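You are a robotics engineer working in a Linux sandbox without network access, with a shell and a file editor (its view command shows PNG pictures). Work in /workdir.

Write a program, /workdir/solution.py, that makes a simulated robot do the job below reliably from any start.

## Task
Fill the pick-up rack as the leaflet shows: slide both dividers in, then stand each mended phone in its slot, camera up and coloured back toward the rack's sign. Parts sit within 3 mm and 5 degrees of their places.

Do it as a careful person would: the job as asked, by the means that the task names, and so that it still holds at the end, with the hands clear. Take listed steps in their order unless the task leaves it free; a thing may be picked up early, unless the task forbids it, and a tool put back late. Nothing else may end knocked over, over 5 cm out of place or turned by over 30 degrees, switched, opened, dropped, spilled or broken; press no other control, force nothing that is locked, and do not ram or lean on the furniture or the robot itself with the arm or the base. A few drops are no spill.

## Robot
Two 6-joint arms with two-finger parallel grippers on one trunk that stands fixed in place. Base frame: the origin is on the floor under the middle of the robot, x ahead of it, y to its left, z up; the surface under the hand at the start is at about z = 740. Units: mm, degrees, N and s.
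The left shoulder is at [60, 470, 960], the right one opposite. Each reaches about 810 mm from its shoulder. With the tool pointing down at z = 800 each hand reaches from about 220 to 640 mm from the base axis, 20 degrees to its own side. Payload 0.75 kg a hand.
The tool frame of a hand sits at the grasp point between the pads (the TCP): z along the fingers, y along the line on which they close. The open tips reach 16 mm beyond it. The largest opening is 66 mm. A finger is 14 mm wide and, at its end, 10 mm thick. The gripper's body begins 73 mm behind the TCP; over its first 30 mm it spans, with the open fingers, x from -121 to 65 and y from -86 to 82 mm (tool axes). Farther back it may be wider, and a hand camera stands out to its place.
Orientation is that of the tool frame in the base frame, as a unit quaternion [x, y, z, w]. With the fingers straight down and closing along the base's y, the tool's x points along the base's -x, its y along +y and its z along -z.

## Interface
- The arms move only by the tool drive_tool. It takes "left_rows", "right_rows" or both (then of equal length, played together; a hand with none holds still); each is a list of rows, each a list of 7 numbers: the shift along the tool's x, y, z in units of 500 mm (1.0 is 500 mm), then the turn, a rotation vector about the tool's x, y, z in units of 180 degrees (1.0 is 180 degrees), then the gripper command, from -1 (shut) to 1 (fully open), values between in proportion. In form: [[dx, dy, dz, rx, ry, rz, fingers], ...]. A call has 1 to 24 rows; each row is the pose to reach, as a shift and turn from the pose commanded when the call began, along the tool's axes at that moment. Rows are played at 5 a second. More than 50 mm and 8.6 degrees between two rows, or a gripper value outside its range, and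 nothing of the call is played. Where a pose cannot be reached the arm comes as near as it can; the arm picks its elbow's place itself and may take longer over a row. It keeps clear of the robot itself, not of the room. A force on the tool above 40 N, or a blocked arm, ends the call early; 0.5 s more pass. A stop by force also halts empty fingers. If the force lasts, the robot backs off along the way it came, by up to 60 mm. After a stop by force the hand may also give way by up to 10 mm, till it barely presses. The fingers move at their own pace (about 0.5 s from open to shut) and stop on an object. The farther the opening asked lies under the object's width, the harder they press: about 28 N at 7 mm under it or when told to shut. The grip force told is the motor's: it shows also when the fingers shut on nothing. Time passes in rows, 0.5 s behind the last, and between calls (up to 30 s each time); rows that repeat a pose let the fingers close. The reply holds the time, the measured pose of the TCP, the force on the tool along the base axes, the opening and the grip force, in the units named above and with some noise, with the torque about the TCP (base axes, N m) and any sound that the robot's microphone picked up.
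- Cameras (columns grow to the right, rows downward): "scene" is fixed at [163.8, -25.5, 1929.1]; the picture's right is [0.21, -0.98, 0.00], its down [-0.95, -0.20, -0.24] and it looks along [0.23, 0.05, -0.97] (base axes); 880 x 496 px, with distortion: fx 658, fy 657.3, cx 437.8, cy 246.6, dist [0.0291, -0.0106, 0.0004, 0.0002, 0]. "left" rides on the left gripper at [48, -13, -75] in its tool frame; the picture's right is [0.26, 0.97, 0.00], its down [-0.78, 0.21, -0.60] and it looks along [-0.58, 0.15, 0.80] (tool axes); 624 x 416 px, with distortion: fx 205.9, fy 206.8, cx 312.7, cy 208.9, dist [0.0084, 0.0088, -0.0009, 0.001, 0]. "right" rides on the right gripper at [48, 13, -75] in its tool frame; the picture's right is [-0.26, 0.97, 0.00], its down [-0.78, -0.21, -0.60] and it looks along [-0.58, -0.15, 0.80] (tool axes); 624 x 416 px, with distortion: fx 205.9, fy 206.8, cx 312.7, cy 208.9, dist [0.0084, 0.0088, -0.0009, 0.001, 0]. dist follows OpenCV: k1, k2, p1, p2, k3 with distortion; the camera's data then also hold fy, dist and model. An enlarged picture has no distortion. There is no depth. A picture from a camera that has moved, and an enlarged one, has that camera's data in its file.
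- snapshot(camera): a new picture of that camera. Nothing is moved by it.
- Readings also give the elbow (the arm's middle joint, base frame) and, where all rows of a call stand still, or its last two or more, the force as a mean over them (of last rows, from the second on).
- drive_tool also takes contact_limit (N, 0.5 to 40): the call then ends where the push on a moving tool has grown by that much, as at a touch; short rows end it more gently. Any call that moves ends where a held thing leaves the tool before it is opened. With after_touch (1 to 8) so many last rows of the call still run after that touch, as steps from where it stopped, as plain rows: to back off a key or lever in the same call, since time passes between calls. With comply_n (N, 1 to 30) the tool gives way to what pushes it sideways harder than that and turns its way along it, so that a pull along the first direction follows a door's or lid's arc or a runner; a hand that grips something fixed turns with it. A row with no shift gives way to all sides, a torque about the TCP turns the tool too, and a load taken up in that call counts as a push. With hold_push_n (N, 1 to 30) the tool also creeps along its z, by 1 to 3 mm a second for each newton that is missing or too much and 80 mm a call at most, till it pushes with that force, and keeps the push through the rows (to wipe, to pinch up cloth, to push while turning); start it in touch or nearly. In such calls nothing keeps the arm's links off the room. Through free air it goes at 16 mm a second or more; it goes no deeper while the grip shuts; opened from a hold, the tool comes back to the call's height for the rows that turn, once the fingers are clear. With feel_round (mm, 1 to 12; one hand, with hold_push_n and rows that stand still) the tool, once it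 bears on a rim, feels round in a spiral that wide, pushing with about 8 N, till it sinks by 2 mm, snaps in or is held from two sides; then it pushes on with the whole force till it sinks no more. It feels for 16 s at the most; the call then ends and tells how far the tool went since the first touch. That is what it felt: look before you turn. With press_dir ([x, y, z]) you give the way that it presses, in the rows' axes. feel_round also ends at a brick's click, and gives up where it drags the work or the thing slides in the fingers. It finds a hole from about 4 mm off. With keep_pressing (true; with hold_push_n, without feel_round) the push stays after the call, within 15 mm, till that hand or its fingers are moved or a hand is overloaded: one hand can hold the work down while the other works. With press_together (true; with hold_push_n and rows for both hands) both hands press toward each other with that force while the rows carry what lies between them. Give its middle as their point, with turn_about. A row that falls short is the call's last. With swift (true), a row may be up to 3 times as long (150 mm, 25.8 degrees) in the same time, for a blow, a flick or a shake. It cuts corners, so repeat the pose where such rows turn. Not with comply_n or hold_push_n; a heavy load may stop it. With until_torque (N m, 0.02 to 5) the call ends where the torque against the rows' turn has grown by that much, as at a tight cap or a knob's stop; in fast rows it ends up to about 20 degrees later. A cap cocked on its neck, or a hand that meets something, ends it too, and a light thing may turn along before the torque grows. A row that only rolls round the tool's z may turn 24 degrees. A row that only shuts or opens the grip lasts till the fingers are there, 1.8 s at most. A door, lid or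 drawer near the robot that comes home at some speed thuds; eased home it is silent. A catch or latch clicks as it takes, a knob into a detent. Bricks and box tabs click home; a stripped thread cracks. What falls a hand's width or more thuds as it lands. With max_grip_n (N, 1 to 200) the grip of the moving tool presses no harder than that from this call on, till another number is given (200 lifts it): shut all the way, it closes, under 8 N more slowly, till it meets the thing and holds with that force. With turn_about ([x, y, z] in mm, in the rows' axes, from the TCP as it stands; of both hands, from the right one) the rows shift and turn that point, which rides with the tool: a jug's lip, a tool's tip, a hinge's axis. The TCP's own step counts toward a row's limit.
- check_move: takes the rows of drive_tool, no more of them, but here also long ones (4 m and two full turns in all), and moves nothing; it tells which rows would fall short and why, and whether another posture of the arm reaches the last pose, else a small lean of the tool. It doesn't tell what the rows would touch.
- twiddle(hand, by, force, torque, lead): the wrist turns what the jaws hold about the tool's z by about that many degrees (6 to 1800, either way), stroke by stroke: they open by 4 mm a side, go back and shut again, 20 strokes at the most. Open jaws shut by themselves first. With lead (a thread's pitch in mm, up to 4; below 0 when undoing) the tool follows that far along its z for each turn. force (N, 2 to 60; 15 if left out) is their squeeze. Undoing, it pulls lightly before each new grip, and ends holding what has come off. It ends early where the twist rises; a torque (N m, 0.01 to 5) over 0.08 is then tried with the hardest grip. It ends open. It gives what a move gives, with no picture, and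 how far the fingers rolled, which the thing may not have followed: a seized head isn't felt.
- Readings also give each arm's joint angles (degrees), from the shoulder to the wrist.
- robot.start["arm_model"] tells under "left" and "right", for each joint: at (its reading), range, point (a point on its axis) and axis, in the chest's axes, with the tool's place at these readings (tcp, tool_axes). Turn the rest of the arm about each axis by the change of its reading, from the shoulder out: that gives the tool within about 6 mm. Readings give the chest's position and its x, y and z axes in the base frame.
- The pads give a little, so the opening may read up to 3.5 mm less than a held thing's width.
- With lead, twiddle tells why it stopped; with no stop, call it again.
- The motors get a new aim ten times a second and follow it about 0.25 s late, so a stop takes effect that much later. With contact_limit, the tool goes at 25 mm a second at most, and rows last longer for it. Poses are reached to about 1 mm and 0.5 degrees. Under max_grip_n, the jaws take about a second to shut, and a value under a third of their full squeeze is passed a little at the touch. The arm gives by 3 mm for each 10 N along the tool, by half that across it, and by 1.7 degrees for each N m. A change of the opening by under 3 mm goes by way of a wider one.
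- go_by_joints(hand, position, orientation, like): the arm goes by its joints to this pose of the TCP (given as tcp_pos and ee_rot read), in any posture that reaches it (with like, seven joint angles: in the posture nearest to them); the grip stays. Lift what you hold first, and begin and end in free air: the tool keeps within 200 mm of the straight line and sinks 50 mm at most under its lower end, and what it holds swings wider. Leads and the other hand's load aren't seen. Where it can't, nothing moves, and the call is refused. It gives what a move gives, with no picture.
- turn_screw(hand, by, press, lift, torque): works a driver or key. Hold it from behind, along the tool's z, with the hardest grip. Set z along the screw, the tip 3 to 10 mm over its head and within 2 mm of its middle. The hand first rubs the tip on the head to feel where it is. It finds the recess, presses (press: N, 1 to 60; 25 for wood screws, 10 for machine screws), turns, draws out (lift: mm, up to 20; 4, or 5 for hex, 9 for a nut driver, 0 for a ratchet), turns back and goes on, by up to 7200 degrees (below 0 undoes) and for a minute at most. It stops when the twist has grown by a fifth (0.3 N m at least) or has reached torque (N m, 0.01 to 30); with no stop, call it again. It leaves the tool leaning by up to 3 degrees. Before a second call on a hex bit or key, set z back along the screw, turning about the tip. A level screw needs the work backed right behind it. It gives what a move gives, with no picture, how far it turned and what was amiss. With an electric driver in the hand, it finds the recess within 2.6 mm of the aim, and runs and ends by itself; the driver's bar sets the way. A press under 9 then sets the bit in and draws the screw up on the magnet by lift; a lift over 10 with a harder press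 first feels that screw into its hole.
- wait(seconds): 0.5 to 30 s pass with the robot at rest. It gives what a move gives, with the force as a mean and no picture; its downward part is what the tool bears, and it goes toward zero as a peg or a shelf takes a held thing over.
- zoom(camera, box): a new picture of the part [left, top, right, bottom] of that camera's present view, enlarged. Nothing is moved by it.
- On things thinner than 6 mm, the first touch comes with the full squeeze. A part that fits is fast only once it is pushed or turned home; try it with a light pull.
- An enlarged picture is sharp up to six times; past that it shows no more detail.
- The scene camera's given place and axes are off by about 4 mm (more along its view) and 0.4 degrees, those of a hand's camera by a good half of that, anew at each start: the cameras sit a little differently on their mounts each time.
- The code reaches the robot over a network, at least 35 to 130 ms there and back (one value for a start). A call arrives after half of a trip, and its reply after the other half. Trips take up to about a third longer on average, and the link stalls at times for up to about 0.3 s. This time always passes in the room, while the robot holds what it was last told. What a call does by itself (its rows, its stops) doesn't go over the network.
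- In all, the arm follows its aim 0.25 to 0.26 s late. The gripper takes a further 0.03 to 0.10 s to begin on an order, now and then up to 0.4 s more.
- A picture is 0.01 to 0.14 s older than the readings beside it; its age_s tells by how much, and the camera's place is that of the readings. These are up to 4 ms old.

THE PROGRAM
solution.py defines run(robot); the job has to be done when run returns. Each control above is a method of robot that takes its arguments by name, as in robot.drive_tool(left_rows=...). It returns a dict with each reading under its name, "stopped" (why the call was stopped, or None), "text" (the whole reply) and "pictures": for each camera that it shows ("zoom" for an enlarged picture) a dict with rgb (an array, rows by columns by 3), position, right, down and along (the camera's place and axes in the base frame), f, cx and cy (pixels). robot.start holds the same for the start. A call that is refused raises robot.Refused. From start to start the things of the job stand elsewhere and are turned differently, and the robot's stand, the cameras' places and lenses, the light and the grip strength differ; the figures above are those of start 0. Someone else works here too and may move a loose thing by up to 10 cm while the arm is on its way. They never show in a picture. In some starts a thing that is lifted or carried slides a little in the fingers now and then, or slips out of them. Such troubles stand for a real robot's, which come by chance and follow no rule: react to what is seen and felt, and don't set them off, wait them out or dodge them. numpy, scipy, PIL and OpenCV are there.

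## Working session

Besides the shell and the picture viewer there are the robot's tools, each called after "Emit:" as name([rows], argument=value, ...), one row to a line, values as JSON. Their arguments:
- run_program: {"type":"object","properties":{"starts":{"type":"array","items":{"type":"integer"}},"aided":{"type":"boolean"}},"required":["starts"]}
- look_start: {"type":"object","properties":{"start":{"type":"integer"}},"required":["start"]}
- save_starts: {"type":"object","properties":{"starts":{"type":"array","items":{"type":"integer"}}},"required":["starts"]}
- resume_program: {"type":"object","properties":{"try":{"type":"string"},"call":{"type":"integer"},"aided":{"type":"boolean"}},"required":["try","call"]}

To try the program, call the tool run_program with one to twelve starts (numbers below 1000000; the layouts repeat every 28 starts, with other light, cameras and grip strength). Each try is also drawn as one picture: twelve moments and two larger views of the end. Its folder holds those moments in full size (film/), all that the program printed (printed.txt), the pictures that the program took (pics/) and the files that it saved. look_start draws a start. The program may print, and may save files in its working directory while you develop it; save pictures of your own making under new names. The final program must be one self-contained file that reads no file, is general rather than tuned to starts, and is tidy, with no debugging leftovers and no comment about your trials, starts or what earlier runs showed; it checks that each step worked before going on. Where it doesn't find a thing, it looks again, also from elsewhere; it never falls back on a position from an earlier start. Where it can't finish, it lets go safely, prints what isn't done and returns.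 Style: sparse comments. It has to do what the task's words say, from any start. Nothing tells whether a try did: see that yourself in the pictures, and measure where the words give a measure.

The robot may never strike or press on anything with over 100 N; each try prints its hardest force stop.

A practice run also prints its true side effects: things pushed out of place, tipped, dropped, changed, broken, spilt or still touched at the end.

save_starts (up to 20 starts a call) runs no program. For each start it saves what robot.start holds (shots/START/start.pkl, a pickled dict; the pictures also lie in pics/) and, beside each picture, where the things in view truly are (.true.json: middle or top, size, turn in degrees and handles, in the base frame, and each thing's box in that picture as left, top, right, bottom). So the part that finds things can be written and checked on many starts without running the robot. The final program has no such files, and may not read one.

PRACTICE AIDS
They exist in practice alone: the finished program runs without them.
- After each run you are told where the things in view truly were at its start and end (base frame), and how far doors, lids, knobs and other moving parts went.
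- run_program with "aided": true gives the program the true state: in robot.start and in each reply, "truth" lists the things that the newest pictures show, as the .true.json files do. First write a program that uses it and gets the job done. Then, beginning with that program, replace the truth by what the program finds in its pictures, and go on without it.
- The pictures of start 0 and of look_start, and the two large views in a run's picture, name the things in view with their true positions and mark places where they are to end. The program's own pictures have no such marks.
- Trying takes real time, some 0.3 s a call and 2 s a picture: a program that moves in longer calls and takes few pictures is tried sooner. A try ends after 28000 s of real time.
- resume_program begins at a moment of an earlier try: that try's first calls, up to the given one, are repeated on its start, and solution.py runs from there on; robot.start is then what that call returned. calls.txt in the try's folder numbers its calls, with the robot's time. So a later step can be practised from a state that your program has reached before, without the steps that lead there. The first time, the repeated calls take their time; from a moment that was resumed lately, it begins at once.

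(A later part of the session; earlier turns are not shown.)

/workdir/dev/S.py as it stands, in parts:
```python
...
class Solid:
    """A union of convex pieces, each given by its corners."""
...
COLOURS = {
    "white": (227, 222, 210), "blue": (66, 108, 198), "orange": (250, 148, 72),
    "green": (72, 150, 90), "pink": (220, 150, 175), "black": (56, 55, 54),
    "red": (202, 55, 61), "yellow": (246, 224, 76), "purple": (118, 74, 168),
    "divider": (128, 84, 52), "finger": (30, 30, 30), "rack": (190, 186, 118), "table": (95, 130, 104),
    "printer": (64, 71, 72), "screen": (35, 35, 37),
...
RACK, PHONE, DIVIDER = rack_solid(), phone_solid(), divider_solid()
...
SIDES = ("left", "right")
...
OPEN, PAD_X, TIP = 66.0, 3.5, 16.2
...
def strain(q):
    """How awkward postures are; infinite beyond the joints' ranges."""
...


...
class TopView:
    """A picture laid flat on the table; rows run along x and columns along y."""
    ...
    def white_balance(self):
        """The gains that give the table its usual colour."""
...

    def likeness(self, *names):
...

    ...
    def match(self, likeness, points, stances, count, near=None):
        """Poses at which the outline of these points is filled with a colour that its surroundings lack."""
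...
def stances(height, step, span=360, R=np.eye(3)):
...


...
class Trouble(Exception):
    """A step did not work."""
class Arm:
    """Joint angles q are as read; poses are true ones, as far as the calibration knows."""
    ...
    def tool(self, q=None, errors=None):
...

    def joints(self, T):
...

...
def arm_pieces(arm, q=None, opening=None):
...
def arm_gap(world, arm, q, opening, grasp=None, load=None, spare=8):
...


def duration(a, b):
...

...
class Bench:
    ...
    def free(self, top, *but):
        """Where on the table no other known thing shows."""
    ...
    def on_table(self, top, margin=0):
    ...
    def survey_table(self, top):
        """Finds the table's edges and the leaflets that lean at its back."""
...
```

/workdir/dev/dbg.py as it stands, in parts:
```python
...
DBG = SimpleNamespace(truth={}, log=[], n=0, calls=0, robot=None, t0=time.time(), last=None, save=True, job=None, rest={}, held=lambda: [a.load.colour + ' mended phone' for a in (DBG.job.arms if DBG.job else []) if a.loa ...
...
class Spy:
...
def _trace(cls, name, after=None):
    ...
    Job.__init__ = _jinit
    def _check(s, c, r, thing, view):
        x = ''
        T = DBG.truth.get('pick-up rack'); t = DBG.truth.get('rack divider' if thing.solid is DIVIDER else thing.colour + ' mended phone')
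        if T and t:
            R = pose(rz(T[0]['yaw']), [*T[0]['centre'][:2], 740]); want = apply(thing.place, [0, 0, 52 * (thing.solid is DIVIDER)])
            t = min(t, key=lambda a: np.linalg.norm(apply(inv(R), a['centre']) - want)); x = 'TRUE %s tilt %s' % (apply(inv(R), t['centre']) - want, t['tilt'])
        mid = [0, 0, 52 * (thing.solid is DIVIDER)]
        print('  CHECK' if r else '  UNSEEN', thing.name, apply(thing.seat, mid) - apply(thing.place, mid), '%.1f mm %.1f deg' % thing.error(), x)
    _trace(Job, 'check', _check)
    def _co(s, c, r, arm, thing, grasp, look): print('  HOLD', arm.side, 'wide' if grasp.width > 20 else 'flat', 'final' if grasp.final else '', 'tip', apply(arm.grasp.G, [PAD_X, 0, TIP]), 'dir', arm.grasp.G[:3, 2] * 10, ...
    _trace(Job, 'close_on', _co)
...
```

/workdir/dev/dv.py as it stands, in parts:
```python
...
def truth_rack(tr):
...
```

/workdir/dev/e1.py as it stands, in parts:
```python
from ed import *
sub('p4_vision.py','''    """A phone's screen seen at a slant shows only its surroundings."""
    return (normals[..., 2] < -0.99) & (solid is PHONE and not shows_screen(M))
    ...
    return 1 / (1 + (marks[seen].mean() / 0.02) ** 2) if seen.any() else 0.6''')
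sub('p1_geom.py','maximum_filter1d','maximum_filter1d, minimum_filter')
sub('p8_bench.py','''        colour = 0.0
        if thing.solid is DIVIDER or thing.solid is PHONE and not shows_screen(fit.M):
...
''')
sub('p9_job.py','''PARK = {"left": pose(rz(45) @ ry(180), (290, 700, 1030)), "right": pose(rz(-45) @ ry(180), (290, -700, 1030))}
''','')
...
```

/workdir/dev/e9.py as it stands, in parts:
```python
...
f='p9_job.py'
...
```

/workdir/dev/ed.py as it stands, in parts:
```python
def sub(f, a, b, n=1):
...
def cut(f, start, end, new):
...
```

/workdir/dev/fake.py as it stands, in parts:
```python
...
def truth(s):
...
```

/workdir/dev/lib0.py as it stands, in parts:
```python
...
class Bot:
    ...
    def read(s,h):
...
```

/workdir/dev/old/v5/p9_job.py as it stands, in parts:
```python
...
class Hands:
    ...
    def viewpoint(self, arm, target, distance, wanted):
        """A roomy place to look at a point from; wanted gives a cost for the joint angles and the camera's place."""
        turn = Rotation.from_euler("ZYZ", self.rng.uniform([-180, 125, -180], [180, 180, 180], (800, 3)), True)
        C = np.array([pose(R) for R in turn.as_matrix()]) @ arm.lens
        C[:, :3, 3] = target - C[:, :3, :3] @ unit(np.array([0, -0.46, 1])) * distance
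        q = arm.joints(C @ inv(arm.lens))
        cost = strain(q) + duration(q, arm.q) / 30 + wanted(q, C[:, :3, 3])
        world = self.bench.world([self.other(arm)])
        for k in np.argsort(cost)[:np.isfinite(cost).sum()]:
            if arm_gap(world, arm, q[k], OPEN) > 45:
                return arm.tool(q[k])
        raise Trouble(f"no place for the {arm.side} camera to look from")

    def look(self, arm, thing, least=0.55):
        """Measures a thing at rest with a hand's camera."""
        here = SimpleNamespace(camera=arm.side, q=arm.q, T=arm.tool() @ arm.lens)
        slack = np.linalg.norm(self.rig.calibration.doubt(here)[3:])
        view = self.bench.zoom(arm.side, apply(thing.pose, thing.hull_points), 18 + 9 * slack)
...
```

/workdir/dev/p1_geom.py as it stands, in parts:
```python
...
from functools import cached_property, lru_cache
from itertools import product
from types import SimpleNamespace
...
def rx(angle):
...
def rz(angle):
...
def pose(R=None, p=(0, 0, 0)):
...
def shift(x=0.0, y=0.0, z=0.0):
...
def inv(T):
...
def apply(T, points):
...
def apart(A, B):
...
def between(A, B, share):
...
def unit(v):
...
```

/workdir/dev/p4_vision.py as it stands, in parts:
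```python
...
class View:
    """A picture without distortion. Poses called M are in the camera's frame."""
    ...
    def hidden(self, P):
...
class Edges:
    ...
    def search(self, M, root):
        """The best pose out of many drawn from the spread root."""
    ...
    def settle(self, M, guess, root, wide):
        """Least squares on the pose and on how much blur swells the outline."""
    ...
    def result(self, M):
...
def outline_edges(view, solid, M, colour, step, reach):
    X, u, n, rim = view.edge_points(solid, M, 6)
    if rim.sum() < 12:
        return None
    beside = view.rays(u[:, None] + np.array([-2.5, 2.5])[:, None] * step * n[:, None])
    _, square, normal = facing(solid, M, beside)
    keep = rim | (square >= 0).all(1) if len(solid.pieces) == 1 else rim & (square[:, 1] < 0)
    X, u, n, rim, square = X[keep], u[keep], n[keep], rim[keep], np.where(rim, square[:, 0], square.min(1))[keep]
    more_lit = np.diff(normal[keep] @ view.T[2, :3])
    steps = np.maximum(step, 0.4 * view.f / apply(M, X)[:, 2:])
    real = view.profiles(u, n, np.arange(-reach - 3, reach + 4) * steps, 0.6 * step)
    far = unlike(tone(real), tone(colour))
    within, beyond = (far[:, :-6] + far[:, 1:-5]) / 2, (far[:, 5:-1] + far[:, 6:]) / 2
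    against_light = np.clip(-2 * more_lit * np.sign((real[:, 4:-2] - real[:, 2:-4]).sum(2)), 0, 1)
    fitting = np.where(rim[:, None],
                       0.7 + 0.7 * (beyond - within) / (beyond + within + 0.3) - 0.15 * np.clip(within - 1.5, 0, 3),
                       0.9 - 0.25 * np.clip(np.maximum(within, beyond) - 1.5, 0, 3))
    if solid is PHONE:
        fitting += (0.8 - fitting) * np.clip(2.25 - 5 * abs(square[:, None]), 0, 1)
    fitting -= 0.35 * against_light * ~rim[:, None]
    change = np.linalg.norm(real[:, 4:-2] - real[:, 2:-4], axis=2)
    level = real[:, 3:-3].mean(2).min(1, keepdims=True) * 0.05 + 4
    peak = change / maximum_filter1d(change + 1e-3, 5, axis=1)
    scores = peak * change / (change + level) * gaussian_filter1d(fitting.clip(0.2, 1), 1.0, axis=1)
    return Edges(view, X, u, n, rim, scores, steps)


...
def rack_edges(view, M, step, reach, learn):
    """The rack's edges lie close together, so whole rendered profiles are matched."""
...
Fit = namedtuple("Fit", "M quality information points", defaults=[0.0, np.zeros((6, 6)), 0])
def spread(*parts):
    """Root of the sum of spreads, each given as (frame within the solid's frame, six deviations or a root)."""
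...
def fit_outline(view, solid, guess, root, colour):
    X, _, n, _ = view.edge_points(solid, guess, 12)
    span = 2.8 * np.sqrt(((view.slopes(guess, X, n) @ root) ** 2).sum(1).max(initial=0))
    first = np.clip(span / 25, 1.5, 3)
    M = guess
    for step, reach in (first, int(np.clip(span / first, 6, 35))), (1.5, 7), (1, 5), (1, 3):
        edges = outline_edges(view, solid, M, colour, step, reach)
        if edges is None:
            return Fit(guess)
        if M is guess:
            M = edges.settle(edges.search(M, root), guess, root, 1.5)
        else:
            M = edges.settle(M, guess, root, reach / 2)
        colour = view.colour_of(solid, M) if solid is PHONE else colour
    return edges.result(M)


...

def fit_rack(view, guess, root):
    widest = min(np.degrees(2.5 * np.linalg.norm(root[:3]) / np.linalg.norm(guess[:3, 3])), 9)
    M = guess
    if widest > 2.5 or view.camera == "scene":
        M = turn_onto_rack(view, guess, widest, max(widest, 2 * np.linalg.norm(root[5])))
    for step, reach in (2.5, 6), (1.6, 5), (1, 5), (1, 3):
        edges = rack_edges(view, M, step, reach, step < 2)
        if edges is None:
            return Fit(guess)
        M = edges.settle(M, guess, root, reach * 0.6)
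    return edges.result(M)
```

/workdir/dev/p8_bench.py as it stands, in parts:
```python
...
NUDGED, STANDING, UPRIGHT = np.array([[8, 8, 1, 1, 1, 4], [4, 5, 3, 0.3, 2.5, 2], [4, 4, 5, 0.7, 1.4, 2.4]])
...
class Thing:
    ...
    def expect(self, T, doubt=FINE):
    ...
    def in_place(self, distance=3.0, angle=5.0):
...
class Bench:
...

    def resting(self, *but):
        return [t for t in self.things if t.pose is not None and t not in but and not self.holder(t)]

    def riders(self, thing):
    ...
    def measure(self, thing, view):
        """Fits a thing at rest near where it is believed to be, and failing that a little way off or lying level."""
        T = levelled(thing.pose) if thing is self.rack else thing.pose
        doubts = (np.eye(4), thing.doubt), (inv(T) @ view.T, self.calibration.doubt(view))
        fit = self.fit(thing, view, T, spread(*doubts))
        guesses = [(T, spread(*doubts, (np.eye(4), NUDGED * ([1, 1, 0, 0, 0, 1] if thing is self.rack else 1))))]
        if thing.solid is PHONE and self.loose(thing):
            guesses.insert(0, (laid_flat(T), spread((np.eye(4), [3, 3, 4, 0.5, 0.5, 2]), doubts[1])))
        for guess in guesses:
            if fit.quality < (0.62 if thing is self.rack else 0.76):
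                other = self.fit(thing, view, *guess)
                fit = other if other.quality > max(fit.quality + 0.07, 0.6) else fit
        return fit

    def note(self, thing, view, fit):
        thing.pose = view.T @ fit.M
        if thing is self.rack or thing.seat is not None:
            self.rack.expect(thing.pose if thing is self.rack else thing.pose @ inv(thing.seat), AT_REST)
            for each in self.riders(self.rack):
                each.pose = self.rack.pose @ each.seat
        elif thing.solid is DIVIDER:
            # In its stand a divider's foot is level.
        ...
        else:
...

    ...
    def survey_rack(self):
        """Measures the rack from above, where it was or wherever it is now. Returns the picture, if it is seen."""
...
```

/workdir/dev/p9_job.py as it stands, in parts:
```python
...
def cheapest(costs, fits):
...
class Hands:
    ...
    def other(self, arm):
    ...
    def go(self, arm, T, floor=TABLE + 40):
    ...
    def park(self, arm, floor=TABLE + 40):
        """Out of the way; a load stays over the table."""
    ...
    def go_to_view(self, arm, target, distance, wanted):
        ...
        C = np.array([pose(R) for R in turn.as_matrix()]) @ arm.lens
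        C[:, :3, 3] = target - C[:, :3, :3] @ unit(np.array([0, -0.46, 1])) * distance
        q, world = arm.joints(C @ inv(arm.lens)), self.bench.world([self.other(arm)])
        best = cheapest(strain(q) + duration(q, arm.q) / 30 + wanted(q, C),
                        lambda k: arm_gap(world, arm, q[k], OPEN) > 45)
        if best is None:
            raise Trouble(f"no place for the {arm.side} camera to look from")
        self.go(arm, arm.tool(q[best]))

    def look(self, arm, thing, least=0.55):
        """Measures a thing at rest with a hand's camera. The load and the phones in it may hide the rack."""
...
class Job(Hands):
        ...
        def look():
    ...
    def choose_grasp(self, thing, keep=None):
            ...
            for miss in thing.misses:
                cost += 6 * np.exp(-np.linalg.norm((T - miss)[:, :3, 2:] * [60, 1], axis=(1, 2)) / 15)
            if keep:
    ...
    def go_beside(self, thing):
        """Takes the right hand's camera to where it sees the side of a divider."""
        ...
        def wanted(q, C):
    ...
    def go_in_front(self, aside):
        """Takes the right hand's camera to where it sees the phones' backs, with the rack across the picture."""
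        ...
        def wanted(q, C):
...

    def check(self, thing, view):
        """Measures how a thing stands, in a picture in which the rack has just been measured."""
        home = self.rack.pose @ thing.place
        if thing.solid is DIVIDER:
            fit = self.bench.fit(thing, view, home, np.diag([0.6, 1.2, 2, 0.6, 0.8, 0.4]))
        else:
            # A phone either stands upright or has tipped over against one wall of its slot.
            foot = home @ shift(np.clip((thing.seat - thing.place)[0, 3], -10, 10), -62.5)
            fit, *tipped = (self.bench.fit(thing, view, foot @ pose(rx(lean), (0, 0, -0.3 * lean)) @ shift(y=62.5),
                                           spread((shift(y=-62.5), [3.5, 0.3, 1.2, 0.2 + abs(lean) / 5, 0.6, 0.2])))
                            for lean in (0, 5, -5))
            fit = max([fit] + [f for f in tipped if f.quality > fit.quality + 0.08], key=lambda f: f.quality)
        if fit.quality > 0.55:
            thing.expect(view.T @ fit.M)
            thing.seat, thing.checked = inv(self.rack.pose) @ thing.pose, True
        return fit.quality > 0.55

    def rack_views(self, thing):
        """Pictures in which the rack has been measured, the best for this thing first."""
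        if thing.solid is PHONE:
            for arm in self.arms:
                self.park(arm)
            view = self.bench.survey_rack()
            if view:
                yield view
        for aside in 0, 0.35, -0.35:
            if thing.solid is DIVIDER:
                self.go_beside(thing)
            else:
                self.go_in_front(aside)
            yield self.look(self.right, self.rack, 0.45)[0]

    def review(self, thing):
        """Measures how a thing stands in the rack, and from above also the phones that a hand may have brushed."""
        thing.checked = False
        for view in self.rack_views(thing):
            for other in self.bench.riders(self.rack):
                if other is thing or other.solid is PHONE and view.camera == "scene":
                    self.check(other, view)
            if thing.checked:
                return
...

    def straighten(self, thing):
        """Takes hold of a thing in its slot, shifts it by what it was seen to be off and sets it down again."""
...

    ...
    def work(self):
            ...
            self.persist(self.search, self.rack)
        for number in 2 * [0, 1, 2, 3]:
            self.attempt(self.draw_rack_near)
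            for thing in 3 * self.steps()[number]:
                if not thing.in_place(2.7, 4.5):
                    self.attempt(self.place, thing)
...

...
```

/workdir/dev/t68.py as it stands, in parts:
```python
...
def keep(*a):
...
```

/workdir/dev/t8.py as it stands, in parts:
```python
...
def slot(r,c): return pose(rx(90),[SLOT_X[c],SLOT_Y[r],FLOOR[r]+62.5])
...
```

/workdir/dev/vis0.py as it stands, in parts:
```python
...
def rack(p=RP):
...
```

```bash
cd /workdir/dev; cat > e10.py <<'E'
from ed import *
sub('p1_geom.py','from itertools import product','from itertools import combinations, product',1)
cut('p4_vision.py','    for step, reach in (2.5, 6), (1.6, 5), (1, 5), (1, 3):','    return edges.result(M)\n\x00','',) if 0 else None
s=open('p4_vision.py').read()
a=s.index('    for step, reach in (2.5, 6), (1.6, 5), (1, 5), (1, 3):')
s=s[:a]+'''    for step, reach in (2.5, 6), (1.6, 5), (1, 5), (1, 3):
        if reach == 3:
            M = onto_silhouette(view, M, guess, root)
        edges = rack_edges(view, M, step, reach, step < 2)
        if edges is None:
            return Fit(guess)
        M = edges.settle(M, guess, root, reach * 0.6)
    return edges.result(M)
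'''
s=s.replace('''def fit_rack(view, guess, root):''','''def onto_silhouette(view, M, guess, root):
    """Within the rack a fit can be off by the width of a chamfer; against the table it cannot."""
    for step, reach in (1.5, 7), (1, 5):
        edges = outline_edges(view, RACK, M, COLOURS["rack"], step, reach)
        if edges is not None:
            start = edges.search(M, np.diag([0.5, 2, 0.5, 0.05, 0.05, 0.4])) if step > 1 else M
            M = edges.settle(start, guess, root, 2)
    return M


def fit_rack(view, guess, root):''')
open('p4_vision.py','w').write(s)
sub('p4_vision.py','''    X, u, n, rim, square = X[keep], u[keep], n[keep], rim[keep], np.where''','''    if keep.sum() < 12:
        return None
    X, u, n, rim, square = X[keep], u[keep], n[keep], rim[keep], np.where''',1)
sub('p8_bench.py','''        guesses = [(T, spread(*doubts, (np.eye(4), NUDGED * ([1, 1, 0, 0, 0, 1] if thing is self.rack else 1))))]
''','''        nudge = np.eye(4), NUDGED
        if self.racked(thing):
            nudge = inv(T) @ self.rack.pose, NUDGED * [1, 1, 0, 0, 0, 1]
        guesses = [(T, spread(*doubts, nudge))]
''',1)
sub('p8_bench.py','''        if thing is self.rack or thing.seat is not None:
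            self.rack.expect''','''        if self.racked(thing):
            self.rack.expect''',1)
sub('p8_bench.py','''    def resting(self''','''    def racked(self, thing):
        return thing is self.rack or thing.seat is not None

    def resting(self''',1)
s=open('p9_job.py').read()
a=s.index('    def check(self, thing, view):'); b=s.index('    def straighten(self, thing):')
s=s[:a]+'''    def check(self, thing, view):
        """A thing's pose in the rack, by a picture in which the rack has just been measured; None if it is unseen."""
        home = self.rack.pose @ thing.place
        if thing.solid is DIVIDER:
            fit = self.bench.fit(thing, view, home, np.diag([0.6, 1.2, 2, 0.6, 0.8, 0.4]))
        else:
            # A phone either stands upright or has tipped over against one wall of its slot.
            foot = home @ shift(np.clip((thing.seat - thing.place)[0, 3], -10, 10), -62.5)
            fit, *tipped = (self.bench.fit(thing, view, foot @ pose(rx(lean), (0, 0, -0.3 * lean)) @ shift(y=62.5),
                                           spread((shift(y=-62.5), [3.5, 0.3, 1.2, 0.2 + abs(lean) / 5, 0.6, 0.2])))
                            for lean in (0, 5, -5))
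            fit = max([fit] + [f for f in tipped if f.quality > fit.quality + 0.08], key=lambda f: f.quality)
        return inv(self.rack.pose) @ view.T @ fit.M if fit.quality > 0.55 else None

    def rack_views(self, thing):
        """Pictures in which the rack has been measured, each from another side."""
        for aside in 0, 0.4, -0.4:
            if thing.solid is DIVIDER:
                self.go_beside(thing)
            else:
                self.go_in_front(aside)
            yield self.look(self.right, self.rack, 0.45)[0]
            if thing.solid is PHONE and not aside:
                for arm in self.arms:
                    self.park(arm)
                yield from filter(None, [self.bench.survey_rack()])

    def review(self, thing):
        """Measures a thing in the rack, and the phones that a hand may have brushed, till two sightings agree."""
        def gap(pair):
            return np.dot(apart(*pair), [1, 0.4])

        thing.checked = False
        sightings = {t: [t.seat] * t.checked for t in self.bench.riders(self.rack) if t is thing or t.solid is PHONE}
        unseen = set(sightings)
        for view in self.rack_views(thing):
            for each, seats in list(sightings.items()):
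                seat = self.check(each, view)
                if seat is not None:
                    seats.append(seat)
                    unseen.discard(each)
                    pair = min(combinations(seats, 2), key=gap, default=(seat, seat))
                    each.seat = between(*pair, 0.5) if gap(pair) < 3 else seat
                    each.expect(self.rack.pose @ each.seat)
                    if len(seats) > 1 and gap(pair) < 1.7:
                        del sightings[each]
            if not sightings:
                break
        for each in self.bench.riders(self.rack):
            if each is thing or each.solid is PHONE:
                each.checked = each not in unseen
        if not thing.checked:
            thing.pose = thing.seat = None
            raise Trouble(f"the {thing.name} does not stand in its slot")

'''+s[b:]
open('p9_job.py','w').write(s)
sub('p9_job.py','''                cost += 6 * np.exp(-np.linalg.norm((T - miss)[:, :3, 2:] * [60, 1], axis=(1, 2)) / 15)''','''                cost += 7 * np.exp(-np.linalg.norm((T - miss)[:, :3, 2:] * [30, 1], axis=(1, 2)) / 22)''',1)
sub('p9_job.py','''        C[:, :3, 3] = target - C[:, :3, :3] @ unit(np.array([0, -0.46, 1])) * distance
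        q, world = arm.joints(C @ inv(arm.lens)), self.bench.world([self.other(arm)])
        best = cheapest(strain(q) + duration(q, arm.q) / 30 + wanted(q, C),
                        lambda k: arm_gap(world, arm, q[k], OPEN) > 45)
        if best is None:
            raise Trouble(f"no place for the {arm.side} camera to look from")
        self.go(arm, arm.tool(q[best]))
''','''        world = self.bench.world([self.other(arm)])
        for farther in 1, 1.3, 1.7:
            C[:, :3, 3] = target - C[:, :3, :3] @ unit(np.array([0, -0.46, 1])) * distance * farther
            q = arm.joints(C @ inv(arm.lens))
            best = cheapest(strain(q) + duration(q, arm.q) / 30 + wanted(q, C),
                            lambda k: arm_gap(world, arm, q[k], OPEN) > 45)
            if best is not None:
                return self.go(arm, arm.tool(q[best]))
        raise Trouble(f"no place for the {arm.side} camera to look from")
''',1)
sub('p9_job.py','for number in 2 * [0, 1, 2, 3]:','for number in 3 * [0, 1, 2, 3]:',1)
sub('p9_job.py','if not thing.in_place(2.7, 4.5):','if not thing.in_place(2.6 if thing.solid is PHONE else 3, 4):',1)
s=open('dbg.py').read()
a=s.index('    def _check(s, c, r, thing, view):'); b=s.index('    def _co(')
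s=s[:a]+'''    def _true(thing):
        T = DBG.truth.get('pick-up rack'); t = DBG.truth.get('rack divider' if thing.solid is DIVIDER else thing.colour + ' mended phone')
        if not (T and t): return ''
        R = pose(rz(T[0]['yaw']), [*T[0]['centre'][:2], 740]); want = apply(thing.place, [0, 0, 52 * (thing.solid is DIVIDER)])
        t = min(t, key=lambda a: np.linalg.norm(apply(inv(R), a['centre']) - want)); return 'TRUE %s tilt %s' % (apply(inv(R), t['centre']) - want, t['tilt'])
    def _seat(thing, seat):
        mid = shift(z=52 * (thing.solid is DIVIDER))
        return '%s %s %.1f mm %.1f deg %s' % (thing.name, (seat @ mid - thing.place @ mid)[:3, 3], *apart(seat @ mid, thing.place @ mid), _true(thing))
    def _check(s, c, r, thing, view): print('  CHECK' if r is not None else '  UNSEEN', _seat(thing, thing.seat if r is None else r))
    _trace(Job, 'check', _check)
    def _agreed(s, c, r, thing):
        for t in s.bench.riders(s.rack):
            if t is thing or t.solid is PHONE: print('  AGREED' if t.checked else '  LOST', _seat(t, t.seat))
    _trace(Job, 'review', _agreed)
    def _front(s, c, r, aside): print('  FRONT', aside, apply(inv(s.rack.pose @ shift(z=95)), (s.right.tool() @ s.right.lens)[:3, 3]))
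    _trace(Job, 'go_in_front', _front)
'''+s[b:]
open('dbg.py','w').write(s)
E
python3 e10.py && sh mk.sh && cat ed.py t17.py fake.py; grep -n -E '^ >|^[A-Z]|divider' ../runs/021_start28/dbg.txt | head -60 | cut -c1-190
```

```text
def sub(f, a, b, n=1):
    s=open(f).read(); assert s.count(a)==n, (f,a[:70],s.count(a)); open(f,'w').write(s.replace(a,b))
def cut(f, start, end, new):
    s=open(f).read(); assert s.count(start)==1,(start,s.count(start)); i=s.index(start); j=s.index(end,i+1) if end else len(s); open(f,'w').write(s[:i]+new+s[j:])
from fake import *
import sys,builtins
S.print=lambda *a,**k:None
for n in map(int,sys.argv[1:]):
    j,r=make(n); t0=time.time(); out=[]
    for a in j.arms: j.park(a,860)
    ho=j.hand_over; cnt=[0]
    def h(*a): cnt[0]+=1; return ho(*a)
    j.hand_over=h
    goal=j.handier_pose()
    if goal is not None:
        out.append('slide %s'%untwist(pose(rz(heading(goal)-heading(j.rack.pose)),goal[:3,3]-j.rack.pose[:3,3]))[[0,1,5]].round()); j.recover=lambda:[j.park(a) for a in j.arms]; j.draw_rack_near()
    for t in sum(j.steps(),[]):
        if t.pose is None: out.append('?'); continue
        cnt[0]=0
        try: j.place(t); out.append(str(cnt[0])+'E'*(j.right.grasp.width>20))
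        except Trouble as e:
            import traceback; fr=traceback.extract_tb(e.__traceback__)
            out.append('[%s: %s @%s]'%(t.name,e,'>'.join(f.name for f in fr[1:] if f.name not in('h',))))
            for a in j.arms: a.load=None; a.q=a.aim=a.joints(j.berths[a]); r.T[a.side]=j.berths[a]; r.state[a.side+'_joint angles']=np.insert(a.q*MIRROR[a.side],2,0); r.state[a.side+'_tcp_pos']=j.berths[a][:3,3]; r.state[a.side+'_ee_rot']=Rotation.from_matrix(j.berths[a][:3,:3]).as_quat()
            t.expect(j.rack.pose@t.place); t.seat=t.place
    print(n,' '.join(out),'rows',r.rows,'calls',r.calls,'cpu',round(time.time()-t0),flush=True)
"""Kinematic stand-in: perfect arms, perfect looks."""
from dv import *
import S, json, glob, pickle
def truth(s):
    T={}
    for f in sorted(glob.glob(f'/workdir/shots/{s}/pics/*.true.json')):
        for t in json.load(open(f))['things']: T[t['name'],tuple(t.get('centre',()))]=t
    return list(T.values())
class Fake:
    class Refused(Exception): pass
    def __init__(s,n):
        s.start=pickle.load(open(f'/workdir/shots/{n}/start.pkl','rb')); s.state={k:v for k,v in s.start.items() if k!='pictures'}; s.state['stopped']=None; s.rows=0; s.calls=0
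        s.T={h:pose(Rotation.from_quat(s.start[h+'_ee_rot']).as_matrix(),s.start[h+'_tcp_pos']) for h in SIDES}
    def drive_tool(s,**k):
        for h in SIDES:
            rows=k.get(h+'_rows')
            if rows:
                R=np.array(rows)[:,:6]*([500]*3+[180]*3); P=[np.eye(4)]+[twist(r) for r in R]
                assert len(rows)<=24
                for a,b in zip(P,P[1:]):
                    d=apart(a,b); assert d[0]<50 and d[1]<8.6,d
                s.T[h]=s.T[h]@P[-1]; s.rows+=len(rows); s.calls+=1
                s.state[h+'_tcp_pos']=s.T[h][:3,3]; s.state[h+'_ee_rot']=Rotation.from_matrix(s.T[h][:3,:3]).as_quat()
                s.state[h+'_joint angles']=np.insert(inverse(h,s.T[h])*MIRROR[h],2,0)
                s.state[h+'_gripper_width']=max((rows[-1][6]+1)*33,s.held.get(h,0) if rows[-1][6]<-0.9 else 0)
        return s.state
    def go_by_joints(s,hand,position,orientation,like): s.T[hand]=pose(Rotation.from_quat(orientation).as_matrix(),position); return s.state
    held={}
def make(n,rng=None):
    r=Fake(n); j=Job(r); b=j.bench; tr=truth(n)
    for a in j.arms: a.lag[:]=0; j.rig.anchor(a); a.learn_lag=lambda *x:None
    b.rack.expect(truth_rack(tr))
    for t in b.phones:
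        try: P,tilt=truth_phone(tr,t.colour)
        except IndexError: continue
        if tilt>1:
            e=[x for x in tr if x['name']==t.colour+' mended phone'][0]; dz=e['foot_top_z'][1]-e['foot_top_z'][0]-8
            P=P@pose(rx(tilt) if abs(dz-125*np.sin(np.radians(tilt)))<abs(dz-59*np.sin(np.radians(tilt))) else ry(tilt))
        t.expect(P)
    D=[pose(rz(t['yaw']),[*t['centre'][:2],744]) for t in tr if t['name']=='rack divider']
    for t,T,x in zip(b.dividers,D,(-GROOVE_X,GROOVE_X)): t.expect(T); t.place=shift(x,0,GROOVE_FLOOR)
    v=View(r.start['pictures']['scene']); v.image*=TopView(v).white_balance(); top=TopView(v)
    b.survey_table(top); b.survey_printer(top)
    b.overview=lambda *a:None; b.survey_ground=lambda t:None; j.look=lambda *a,**k:(None,SimpleNamespace(M=None)); S.camera_end=lambda *a:2; j.inspect_load=lambda *a,**k:None; j.go_beside=lambda t:None; b.note=lambda *a:None; j.view_divider=lambda t:None; j.review=lambda t:(j.go_in_front(0),setattr(t,"seat",t.place),setattr(t,"checked",True),t.expect(b.rack.pose@t.place))
    co=j.close_on
    def close_on(arm,thing,grasp,look): r.held[arm.side]=grasp.width; co(arm,thing,grasp,look)
    j.close_on=close_on
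    return j,r
19:  f017 c23 scene left divider q 0.07 n 144 col 0.9 d [-1.4  2.4  1.1  0.  -0.  -1.5] err [ 212.3 -291.     1.1] yaw -13.5 (tilt 0/2)
20:  f018 c23 scene left divider q 0.09 n 125 col 0.9 d [ 1.2  0.4 -0.8 -0.2  0.4 -1.4] err [ 209.4 -291.    -0.8] yaw 166.6 (tilt 0/2)
21:  f019 c24 scene left divider q 0.88 n 67 col 0.5 d [-2.6 -1.7  0.9  0.   3.5 -0. ] err [19.   3.5  0.8] yaw 180.0 (tilt 4/2)
22:  f020 c24 scene left divider q 0.90 n 124 col 0.5 d [ 0.4 -4.5 -1.8  0.3 -2.   1. ] err [12.6  2.8 -1.8] yaw 1.0 (tilt 2/2)
23:  f021 c25 scene right divider q 0.07 n 145 col 0.9 d [-1.5  3.7  2.   0.  -0.3 -1.5] err [ 213.6 -290.5    1.9] yaw -13.5 (tilt 0/2)
24:  f022 c25 scene right divider q 0.09 n 126 col 0.8 d [ 1.3 -1.2  0.3 -0.1  0.5 -1.5] err [ 211.1 -290.8    0.3] yaw 166.5 (tilt 0/2)
25:  f023 c26 scene right divider q 0.07 n 141 col 0.9 d [-3.3  3.5  0.9  0.1 -0.  -1.6] err [ 140.8 -291.6    0.9] yaw -13.6 (tilt 0/2)
26:  f024 c26 scene right divider q 0.07 n 123 col 0.9 d [ 3.2 -2.2  0.2 -0.1  0.  -1.6] err [ 139.5 -291.8    0.2] yaw 166.4 (tilt 0/2)
27:  f025 c27 scene right divider q 0.12 n 168 col 1.0 d [-6.8 -3.  -3.   0.2 -0.5 -0.2] err [ 83.5 509.9  -3. ] yaw 168.8 (tilt 1/2)
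28:  f026 c27 scene right divider q 0.10 n 149 col 0.4 d [-1.1 -0.2  0.6  0.  -0.3  0.3] err [ 79.7 518.3   0.6] yaw -10.7 (tilt 0/2)
29:  f027 c28 scene right divider q 0.08 n 137 col 1.1 d [-2.3 -0.  -0.8  0.  -0.  -1.6] err [  37.4 -292.7   -0.8] yaw -13.6 (tilt 0/2)
30:  f028 c28 scene right divider q 0.08 n 123 col 1.1 d [ 2.7 -4.2  1.1 -0.1  0.  -1.5] err [  41.6 -292.2    1.1] yaw 166.5 (tilt 0/2)
31: > calibrate 28 t 9.6 right rack 
45: > calibrate 46 t 60.8 left white phone 
73:  f064 c79 scene left divider q 0.87 n 67 col 0.5 d [-3.  -1.9  0.9  0.   3.5  0.1] err [9.3 3.2 0.8] yaw -179.9 (tilt 3/2)
74:  f065 c79 scene left divider q 0.90 n 123 col 0.4 d [ 0.8 -4.2 -1.7  0.2 -2.   1.1] err [ 3.   2.4 -1.8] yaw 1.1 (tilt 2/2)
75:  f066 c80 scene right divider q 0.08 n 137 col 0.9 d [-2.2  3.   1.2  0.1 -0.2 -1.3] err [ 207.8 -290.     1.2] yaw -13.3 (tilt 0/2)
76:  f067 c80 scene right divider q 0.08 n 125 col 0.9 d [ 2.1 -2.1  0.7 -0.   0.2 -1.4] err [ 207.  -290.1    0.7] yaw 166.6 (tilt 0/2)
77:  f068 c81 scene right divider q 0.08 n 131 col 0.9 d [-1.6  4.   1.8  0.1 -0.  -1.4] err [ 133.9 -290.7    1.8] yaw -13.4 (tilt 0/2)
78:  f069 c81 scene right divider q 0.07 n 124 col 0.9 d [ 1.5 -3.   1.2 -0.1  0.  -1.4] err [ 132.9 -290.9    1.2] yaw 166.6 (tilt 0/2)
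79:  f070 c82 scene right divider q 0.11 n 166 col 0.6 d [-7.2 -6.6 -1.1  0.4 -1.5  3. ] err [ 77.  505.9  -1.1] yaw 169.0 (tilt 2/2)
80:  f071 c82 scene right divider q 0.10 n 147 col 0.3 d [ 0.4  0.1 -0.3  0.  -0.1  0.4] err [ 70.1 514.2  -0.3] yaw -13.6 (tilt 0/2)
81:  f072 c83 scene right divider q 0.89 n 67 col 0.4 d [-1.3  0.9 -0.3 -0.   2.   0.9] err [ 9.   4.8 -0.3] yaw -179.1 (tilt 2/2)
82:  f073 c83 scene right divider q 0.89 n 71 col 0.5 d [ 1.2 -0.4 -0.1  0.  -1.9  1. ] err [ 9.5  4.9 -0.1] yaw 1.0 (tilt 2/2)
83: > draw_rack_near 83 t 90.2
96: > recover 93 t 119.7
112:  f091 c110 scene left divider q 0.88 n 67 col 0.5 d [-3.  -1.9  0.9  0.   3.5  0.1] err [9.3 3.2 0.8] yaw -179.9 (tilt 3/2)
113:  f092 c110 scene left divider q 0.90 n 123 col 0.4 d [ 0.8 -4.2 -1.7  0.2 -2.   1.1] err [ 3.   2.4 -1.8] yaw 1.1 (tilt 2/2)
114:  f093 c111 scene right divider q 0.08 n 140 col 0.9 d [-2.2  3.   1.2  0.  -0.1 -1.3] err [ 207.9 -290.1    1.2] yaw -13.3 (tilt 0/2)
115:  f094 c111 scene right divider q 0.08 n 124 col 0.9 d [ 2.3 -3.7  1.6 -0.1  0.3 -1.3] err [ 208.5 -289.8    1.6] yaw 166.7 (tilt 0/2)
116:  f095 c112 scene right divider q 0.08 n 131 col 0.9 d [-1.6  4.3  1.9  0.1 -0.  -1.4] err [ 134.2 -290.7    1.9] yaw -13.4 (tilt 0/2)
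117:  f096 c112 scene right divider q 0.07 n 124 col 0.9 d [ 1.5 -3.   1.2 -0.1  0.  -1.4] err [ 132.9 -290.9    1.2] yaw 166.6 (tilt 0/2)
118:  f097 c113 scene right divider q 0.11 n 166 col 0.5 d [-7.4 -6.6 -1.2  0.3 -1.7  2.7] err [ 76.9 505.7  -1.3] yaw 168.7 (tilt 2/2)
119:  f098 c113 scene right divider q 0.11 n 147 col 0.4 d [ 0.4  0.1 -0.3  0.  -0.1  0.2] err [ 70.1 514.1  -0.3] yaw -13.8 (tilt 0/2)
120:  f099 c114 scene right divider q 0.08 n 131 col 1.1 d [-0.7  1.9  0.7  0.  -0.  -1.4] err [  56.8 -291.7    0.7] yaw -13.4 (tilt 0/2)
121:  f100 c114 scene right divider q 0.08 n 126 col 1.0 d [ 0.7 -1.8  0.6 -0.   0.  -1.4] err [  56.7 -291.7    0.6] yaw 166.6 (tilt 0/2)
122: > search 114 t 123.6 right divider
123:  f102 c116 scene right divider q 0.07 n 145 col 0.9 d [-2.2  3.   1.2  0.  -0.2 -1.3] err [ 202.9 -290.1    1.2] yaw -13.3 (tilt 0/2)
124:  f103 c116 scene right divider q 0.09 n 126 col 0.9 d [ 2.  -1.5  0.3 -0.   0.3 -1.3] err [ 201.4 -290.1    0.3] yaw 166.7 (tilt 0/2)
125:  f104 c117 scene right divider q 0.08 n 131 col 0.9 d [-1.6  4.3  1.9  0.1 -0.  -1.4] err [ 134.1 -290.7    1.9] yaw -13.4 (tilt 0/2)
126:  f105 c117 scene right divider q 0.07 n 124 col 0.9 d [ 1.5 -3.1  1.3 -0.1  0.  -1.4] err [ 133.  -290.9    1.3] yaw 166.6 (tilt 0/2)
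127:  f106 c118 scene right divider q 0.10 n 167 col 0.6 d [-7.7 -6.9 -1.4  0.2 -1.4  2.3] err [ 77.1 505.5  -1.4] yaw 168.3 (tilt 1/2)
128:  f107 c118 scene right divider q 0.11 n 147 col 0.4 d [ 0.4  0.1 -0.3  0.  -0.1  0.3] err [ 70.1 514.1  -0.3] yaw -13.7 (tilt 0/2)
129:  f108 c119 scene right divider q 0.08 n 131 col 1.1 d [-0.7  1.8  0.6  0.  -0.  -1.4] err [  56.7 -291.7    0.6] yaw -13.4 (tilt 0/2)
130:  f109 c119 scene right divider q 0.08 n 126 col 1.1 d [ 0.7 -1.8  0.6 -0.   0.  -1.4] err [  56.7 -291.7    0.6] yaw 166.6 (tilt 0/2)
132:  f110 c122 right right divider q 0.08 n 160 col 0.7 d [ 1.9  0.1 -2.4  0.   0.   0.4] err [-108.1 -202.5   -2.4] yaw 76.4 (tilt 0/2)
133:  f111 c122 right right divider q 0.09 n 135 col 0.7 d [-2.2  1.5 -2.1 -0.  -0.   0.4] err [-107.8 -204.1   -2.1] yaw -103.6 (tilt 0/2)
134:  f112 c123 right right divider q 0.01 n 55 col 1.3 d [-0.   0.1 -0.  -0.  -0.  -0. ] err [-72.6 -35.6  -0. ] yaw -160.0 (tilt 0/2)
135:  f113 c123 right right divider q 0.01 n 59 col 0.5 d [ 0. -0.  0.  0.  0. -0.] err [-72.5 -35.5   0. ] yaw 20.0 (tilt 0/2)
136:  f114 c124 right right divider q 0.19 n 148 col 0.7 d [ 2.   6.8 -4.7 -0.4 -0.5  3.9] err [-107.  -129.7   -4.7] yaw -84.1 (tilt 1/2)
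137:  f115 c124 right right divider q 0.24 n 167 col 0.7 d [-7.1 -6.1  3.5 -0.1 -0.2 -0.6] err [-112.8 -130.3    3.5] yaw 91.4 (tilt 0/2)
138:  f116 c125 right right divider q 0.04 n 128 col 0.8 d [ 2.9 -0.2  3.5 -0.1  0.   1.9] err [-107.9 -247.     3.5] yaw -110.1 (tilt 0/2)
139:  f117 c125 right right divider q 0.05 n 86 col 0.8 d [-7.9 10.8 -0.3 -0.1 -0.1 -1.5] err [-111.4 -235.6   -0.3] yaw 66.5 (tilt 0/2)
141:  f118 c128 right right divider q 0.08 n 150 col 0.6 d [-4.  -2.9 -5.1 -0.3 -0.9  4. ] err [ -87.5 -320.4   -5.1] yaw -106.0 (tilt 1/2)
142:  f119 c128 right right divider q 0.09 n 123 col 0.6 d [-5.8  4.2 10.   0.3  0.4  3.7] err [ -97.6 -318.    10. ] yaw 73.7 (tilt 0/2)
143:  f120 c129 right right divider q 0.02 n 157 col 0.7 d [-0.9 -0.3  0.8 -0.  -0.1 -0.5] err [ -75.6 -403.3    0.8] yaw 111.5 (tilt 0/2)
144:  f121 c129 right right divider q 0.01 n 135 col 0.8 d [-4.3 -0.6 -4.6 -0.  -0.9  0.8] err [ -71.2 -399.    -4.6] yaw -67.2 (tilt 1/2)
145:  f122 c130 right right divider q 0.01 n 210 col 0.7 d [-5.   0.6 -8.9 -0.1 -1.2  0.6] err [ -75.8 -331.9   -8.9] yaw -143.4 (tilt 1/2)
146:  f123 c130 right right divider q 0.00 n 110 col 0.7 d [-0.  0.  0. -0.  0.  0.] err [ -80.  -327.5    0. ] yaw 36.0 (tilt 0/2)
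147:  f124 c131 right right divider q 0.01 n 177 col 0.6 d [-0.6  0.1 -1.1 -0.1 -0.2  0.5] err [ -96.8 -275.5   -1.1] yaw -127.5 (tilt 0/2)
```

```bash
cd /workdir/runs/021_start28; python3 ../../dev/mont.py 2 880 pics/000_scene.png f073_c083.jpg f066_c080.jpg f070_c082.jpg; ls ../../shots/28/pics
```

```text
000_left.json
000_left.png
000_left.true.json
000_right.json
000_right.png
000_right.true.json
000_scene.json
000_scene.png
000_scene.true.json
```

View /workdir/pics/m.png

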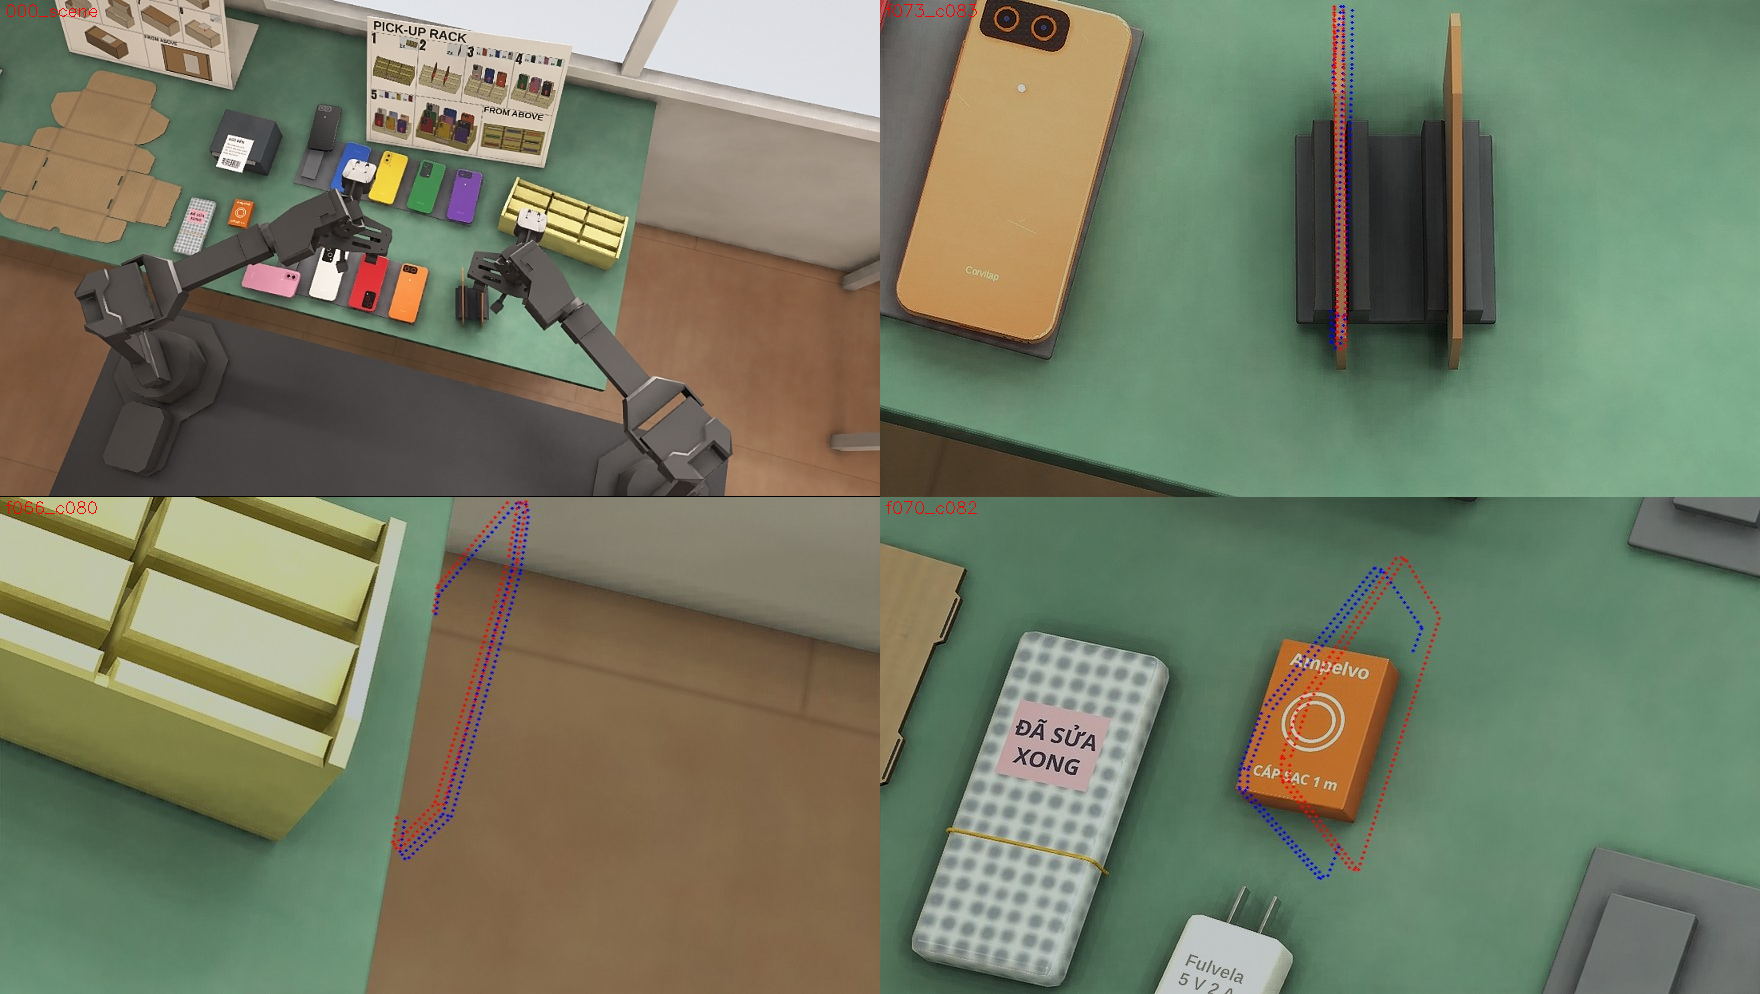

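```bash
cd /workdir/dev; cat > t100.py <<'E'
from replay import *
import sys,re
def first_overview(d):
    fs=sorted(glob.glob(f"{d}/pics/*_zoom.json"),key=lambda f:int(f.split('/')[-1].split('_')[0]))
    f=fs[0]; j=json.load(open(f)); j['rgb']=cv2.imread(f[:-5]+'.png')[:,:,::-1]; return View(j)
def cases():
    for d in sorted(glob.glob('/workdir/runs/021_*')+glob.glob('/workdir/runs/018_*')+glob.glob('/workdir/runs/020_*')):
        n=int(d.split('start')[1]); yield d[-11:],n,first_overview(d)
    for n in sorted(int(x.split('/')[-1]) for x in glob.glob('/workdir/shots/*')):
        s=pickle.load(open(f'/workdir/shots/{n}/start.pkl','rb')); v=View(s['pictures']['scene'])
        v.blockers=[(Solid(arm_pieces(Arm(h,s))),inv(v.T)) for h in SIDES]
        yield 'shot%d'%n,n,v
from fake import truth
from multiprocessing import Pool
def f(x):
    name,n,v=x
    v.image=v.image*TopView(v).white_balance(); top=TopView(v)
    b=Bench(SimpleNamespace(arms={},calibration=None)); b.survey_table(top); tr=truth(n); b.rack.expect(truth_rack(tr))
    D=[pose(rz(t['yaw']),[*t['centre'][:2],744]) for t in tr if t['name']=='rack divider']
    if any(v.hidden(apply(inv(v.T)@T,DIVIDER.points)).any() for T in D) or len(D)<2: return None
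    out=[]
    for k in 0,1,2:
        L=top.likeness('divider')
        if k:
            a=top.tones[...,0]; ridge=cv2.morphologyEx(a,cv2.MORPH_TOPHAT,np.ones((4,4)))
            L=np.maximum(L,np.clip(ridge/(.15 if k==1 else .25)-.2,0,1)*(a>-.12))
        L=cv2.dilate(L*b.free(top)*b.on_table(top,15),np.ones((3,3)))
        c=top.match(L,b.dividers[0].block,stances(744,8,360),12)
        out.append([next((i for i,(s,T) in enumerate(c) if np.linalg.norm((inv(P)@T)[:2,3]/[14,25])<1),99) for P in D])
    return name,out
with Pool(2) as p:
    R=[r for r in p.map(f,list(cases())) if r]
print(len(R))
for name,o in R:
    if np.max(o)>2: print(name,o)
E
OMP_NUM_THREADS=1 python3 t100.py
```

```text
87
/018_start0 [[2, 1], [3, 2], [3, 2]]
/018_start1 [[2, 0], [5, 3], [3, 1]]
018_start10 [[0, 1], [1, 3], [0, 1]]
018_start12 [[0, 1], [0, 99], [0, 1]]
/018_start3 [[1, 0], [0, 99], [0, 99]]
/020_start0 [[2, 1], [3, 1], [3, 2]]
021_start28 [[5, 1], [2, 3], [4, 1]]
021_start29 [[1, 0], [3, 0], [1, 0]]
021_start37 [[0, 1], [0, 4], [0, 1]]
021_start38 [[99, 99], [99, 3], [99, 99]]
021_start39 [[1, 0], [99, 4], [3, 2]]
021_start40 [[99, 99], [99, 99], [99, 99]]
021_start41 [[6, 1], [2, 4], [5, 2]]
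shot10 [[0, 1], [1, 3], [0, 1]]
shot12 [[0, 1], [0, 99], [0, 1]]
shot30 [[1, 0], [3, 1], [2, 0]]
shot32 [[99, 99], [99, 99], [99, 99]]
shot36 [[1, 0], [3, 2], [1, 0]]
shot37 [[0, 1], [0, 5], [0, 1]]
shot38 [[99, 99], [99, 99], [99, 99]]
shot39 [[99, 2], [99, 2], [9, 2]]
shot41 [[5, 0], [1, 2], [4, 0]]
shot58 [[1, 8], [1, 99], [1, 99]]
shot59 [[4, 0], [1, 0], [4, 0]]
shot60 [[2, 0], [2, 3], [1, 0]]
shot62 [[1, 3], [3, 5], [2, 4]]
shot64 [[5, 3], [5, 2], [5, 3]]
shot65 [[0, 2], [2, 3], [1, 3]]
shot67 [[8, 5], [4, 7], [7, 6]]
shot85 [[0, 2], [2, 4], [0, 3]]
shot88 [[4, 1], [0, 1], [3, 0]]
shot90 [[99, 99], [99, 99], [99, 99]]
shot93 [[4, 3], [3, 4], [5, 3]]
shot94 [[0, 1], [0, 3], [0, 2]]
shot95 [[7, 5], [6, 4], [7, 5]]
shot113 [[2, 0], [5, 1], [3, 1]]
shot121 [[6, 5], [7, 5], [7, 6]]
shot123 [[8, 0], [10, 3], [9, 0]]
shot140 [[99, 2], [99, 2], [99, 2]]
shot145 [[0, 2], [1, 3], [0, 2]]
shot146 [[4, 8], [5, 6], [5, 6]]
shot150 [[3, 2], [1, 3], [3, 2]]
shot151 [[2, 0], [4, 1], [2, 0]]
shot170 [[99, 99], [99, 99], [99, 99]]
shot174 [[0, 99], [0, 99], [0, 99]]
shot177 [[99, 99], [99, 99], [99, 99]]
```

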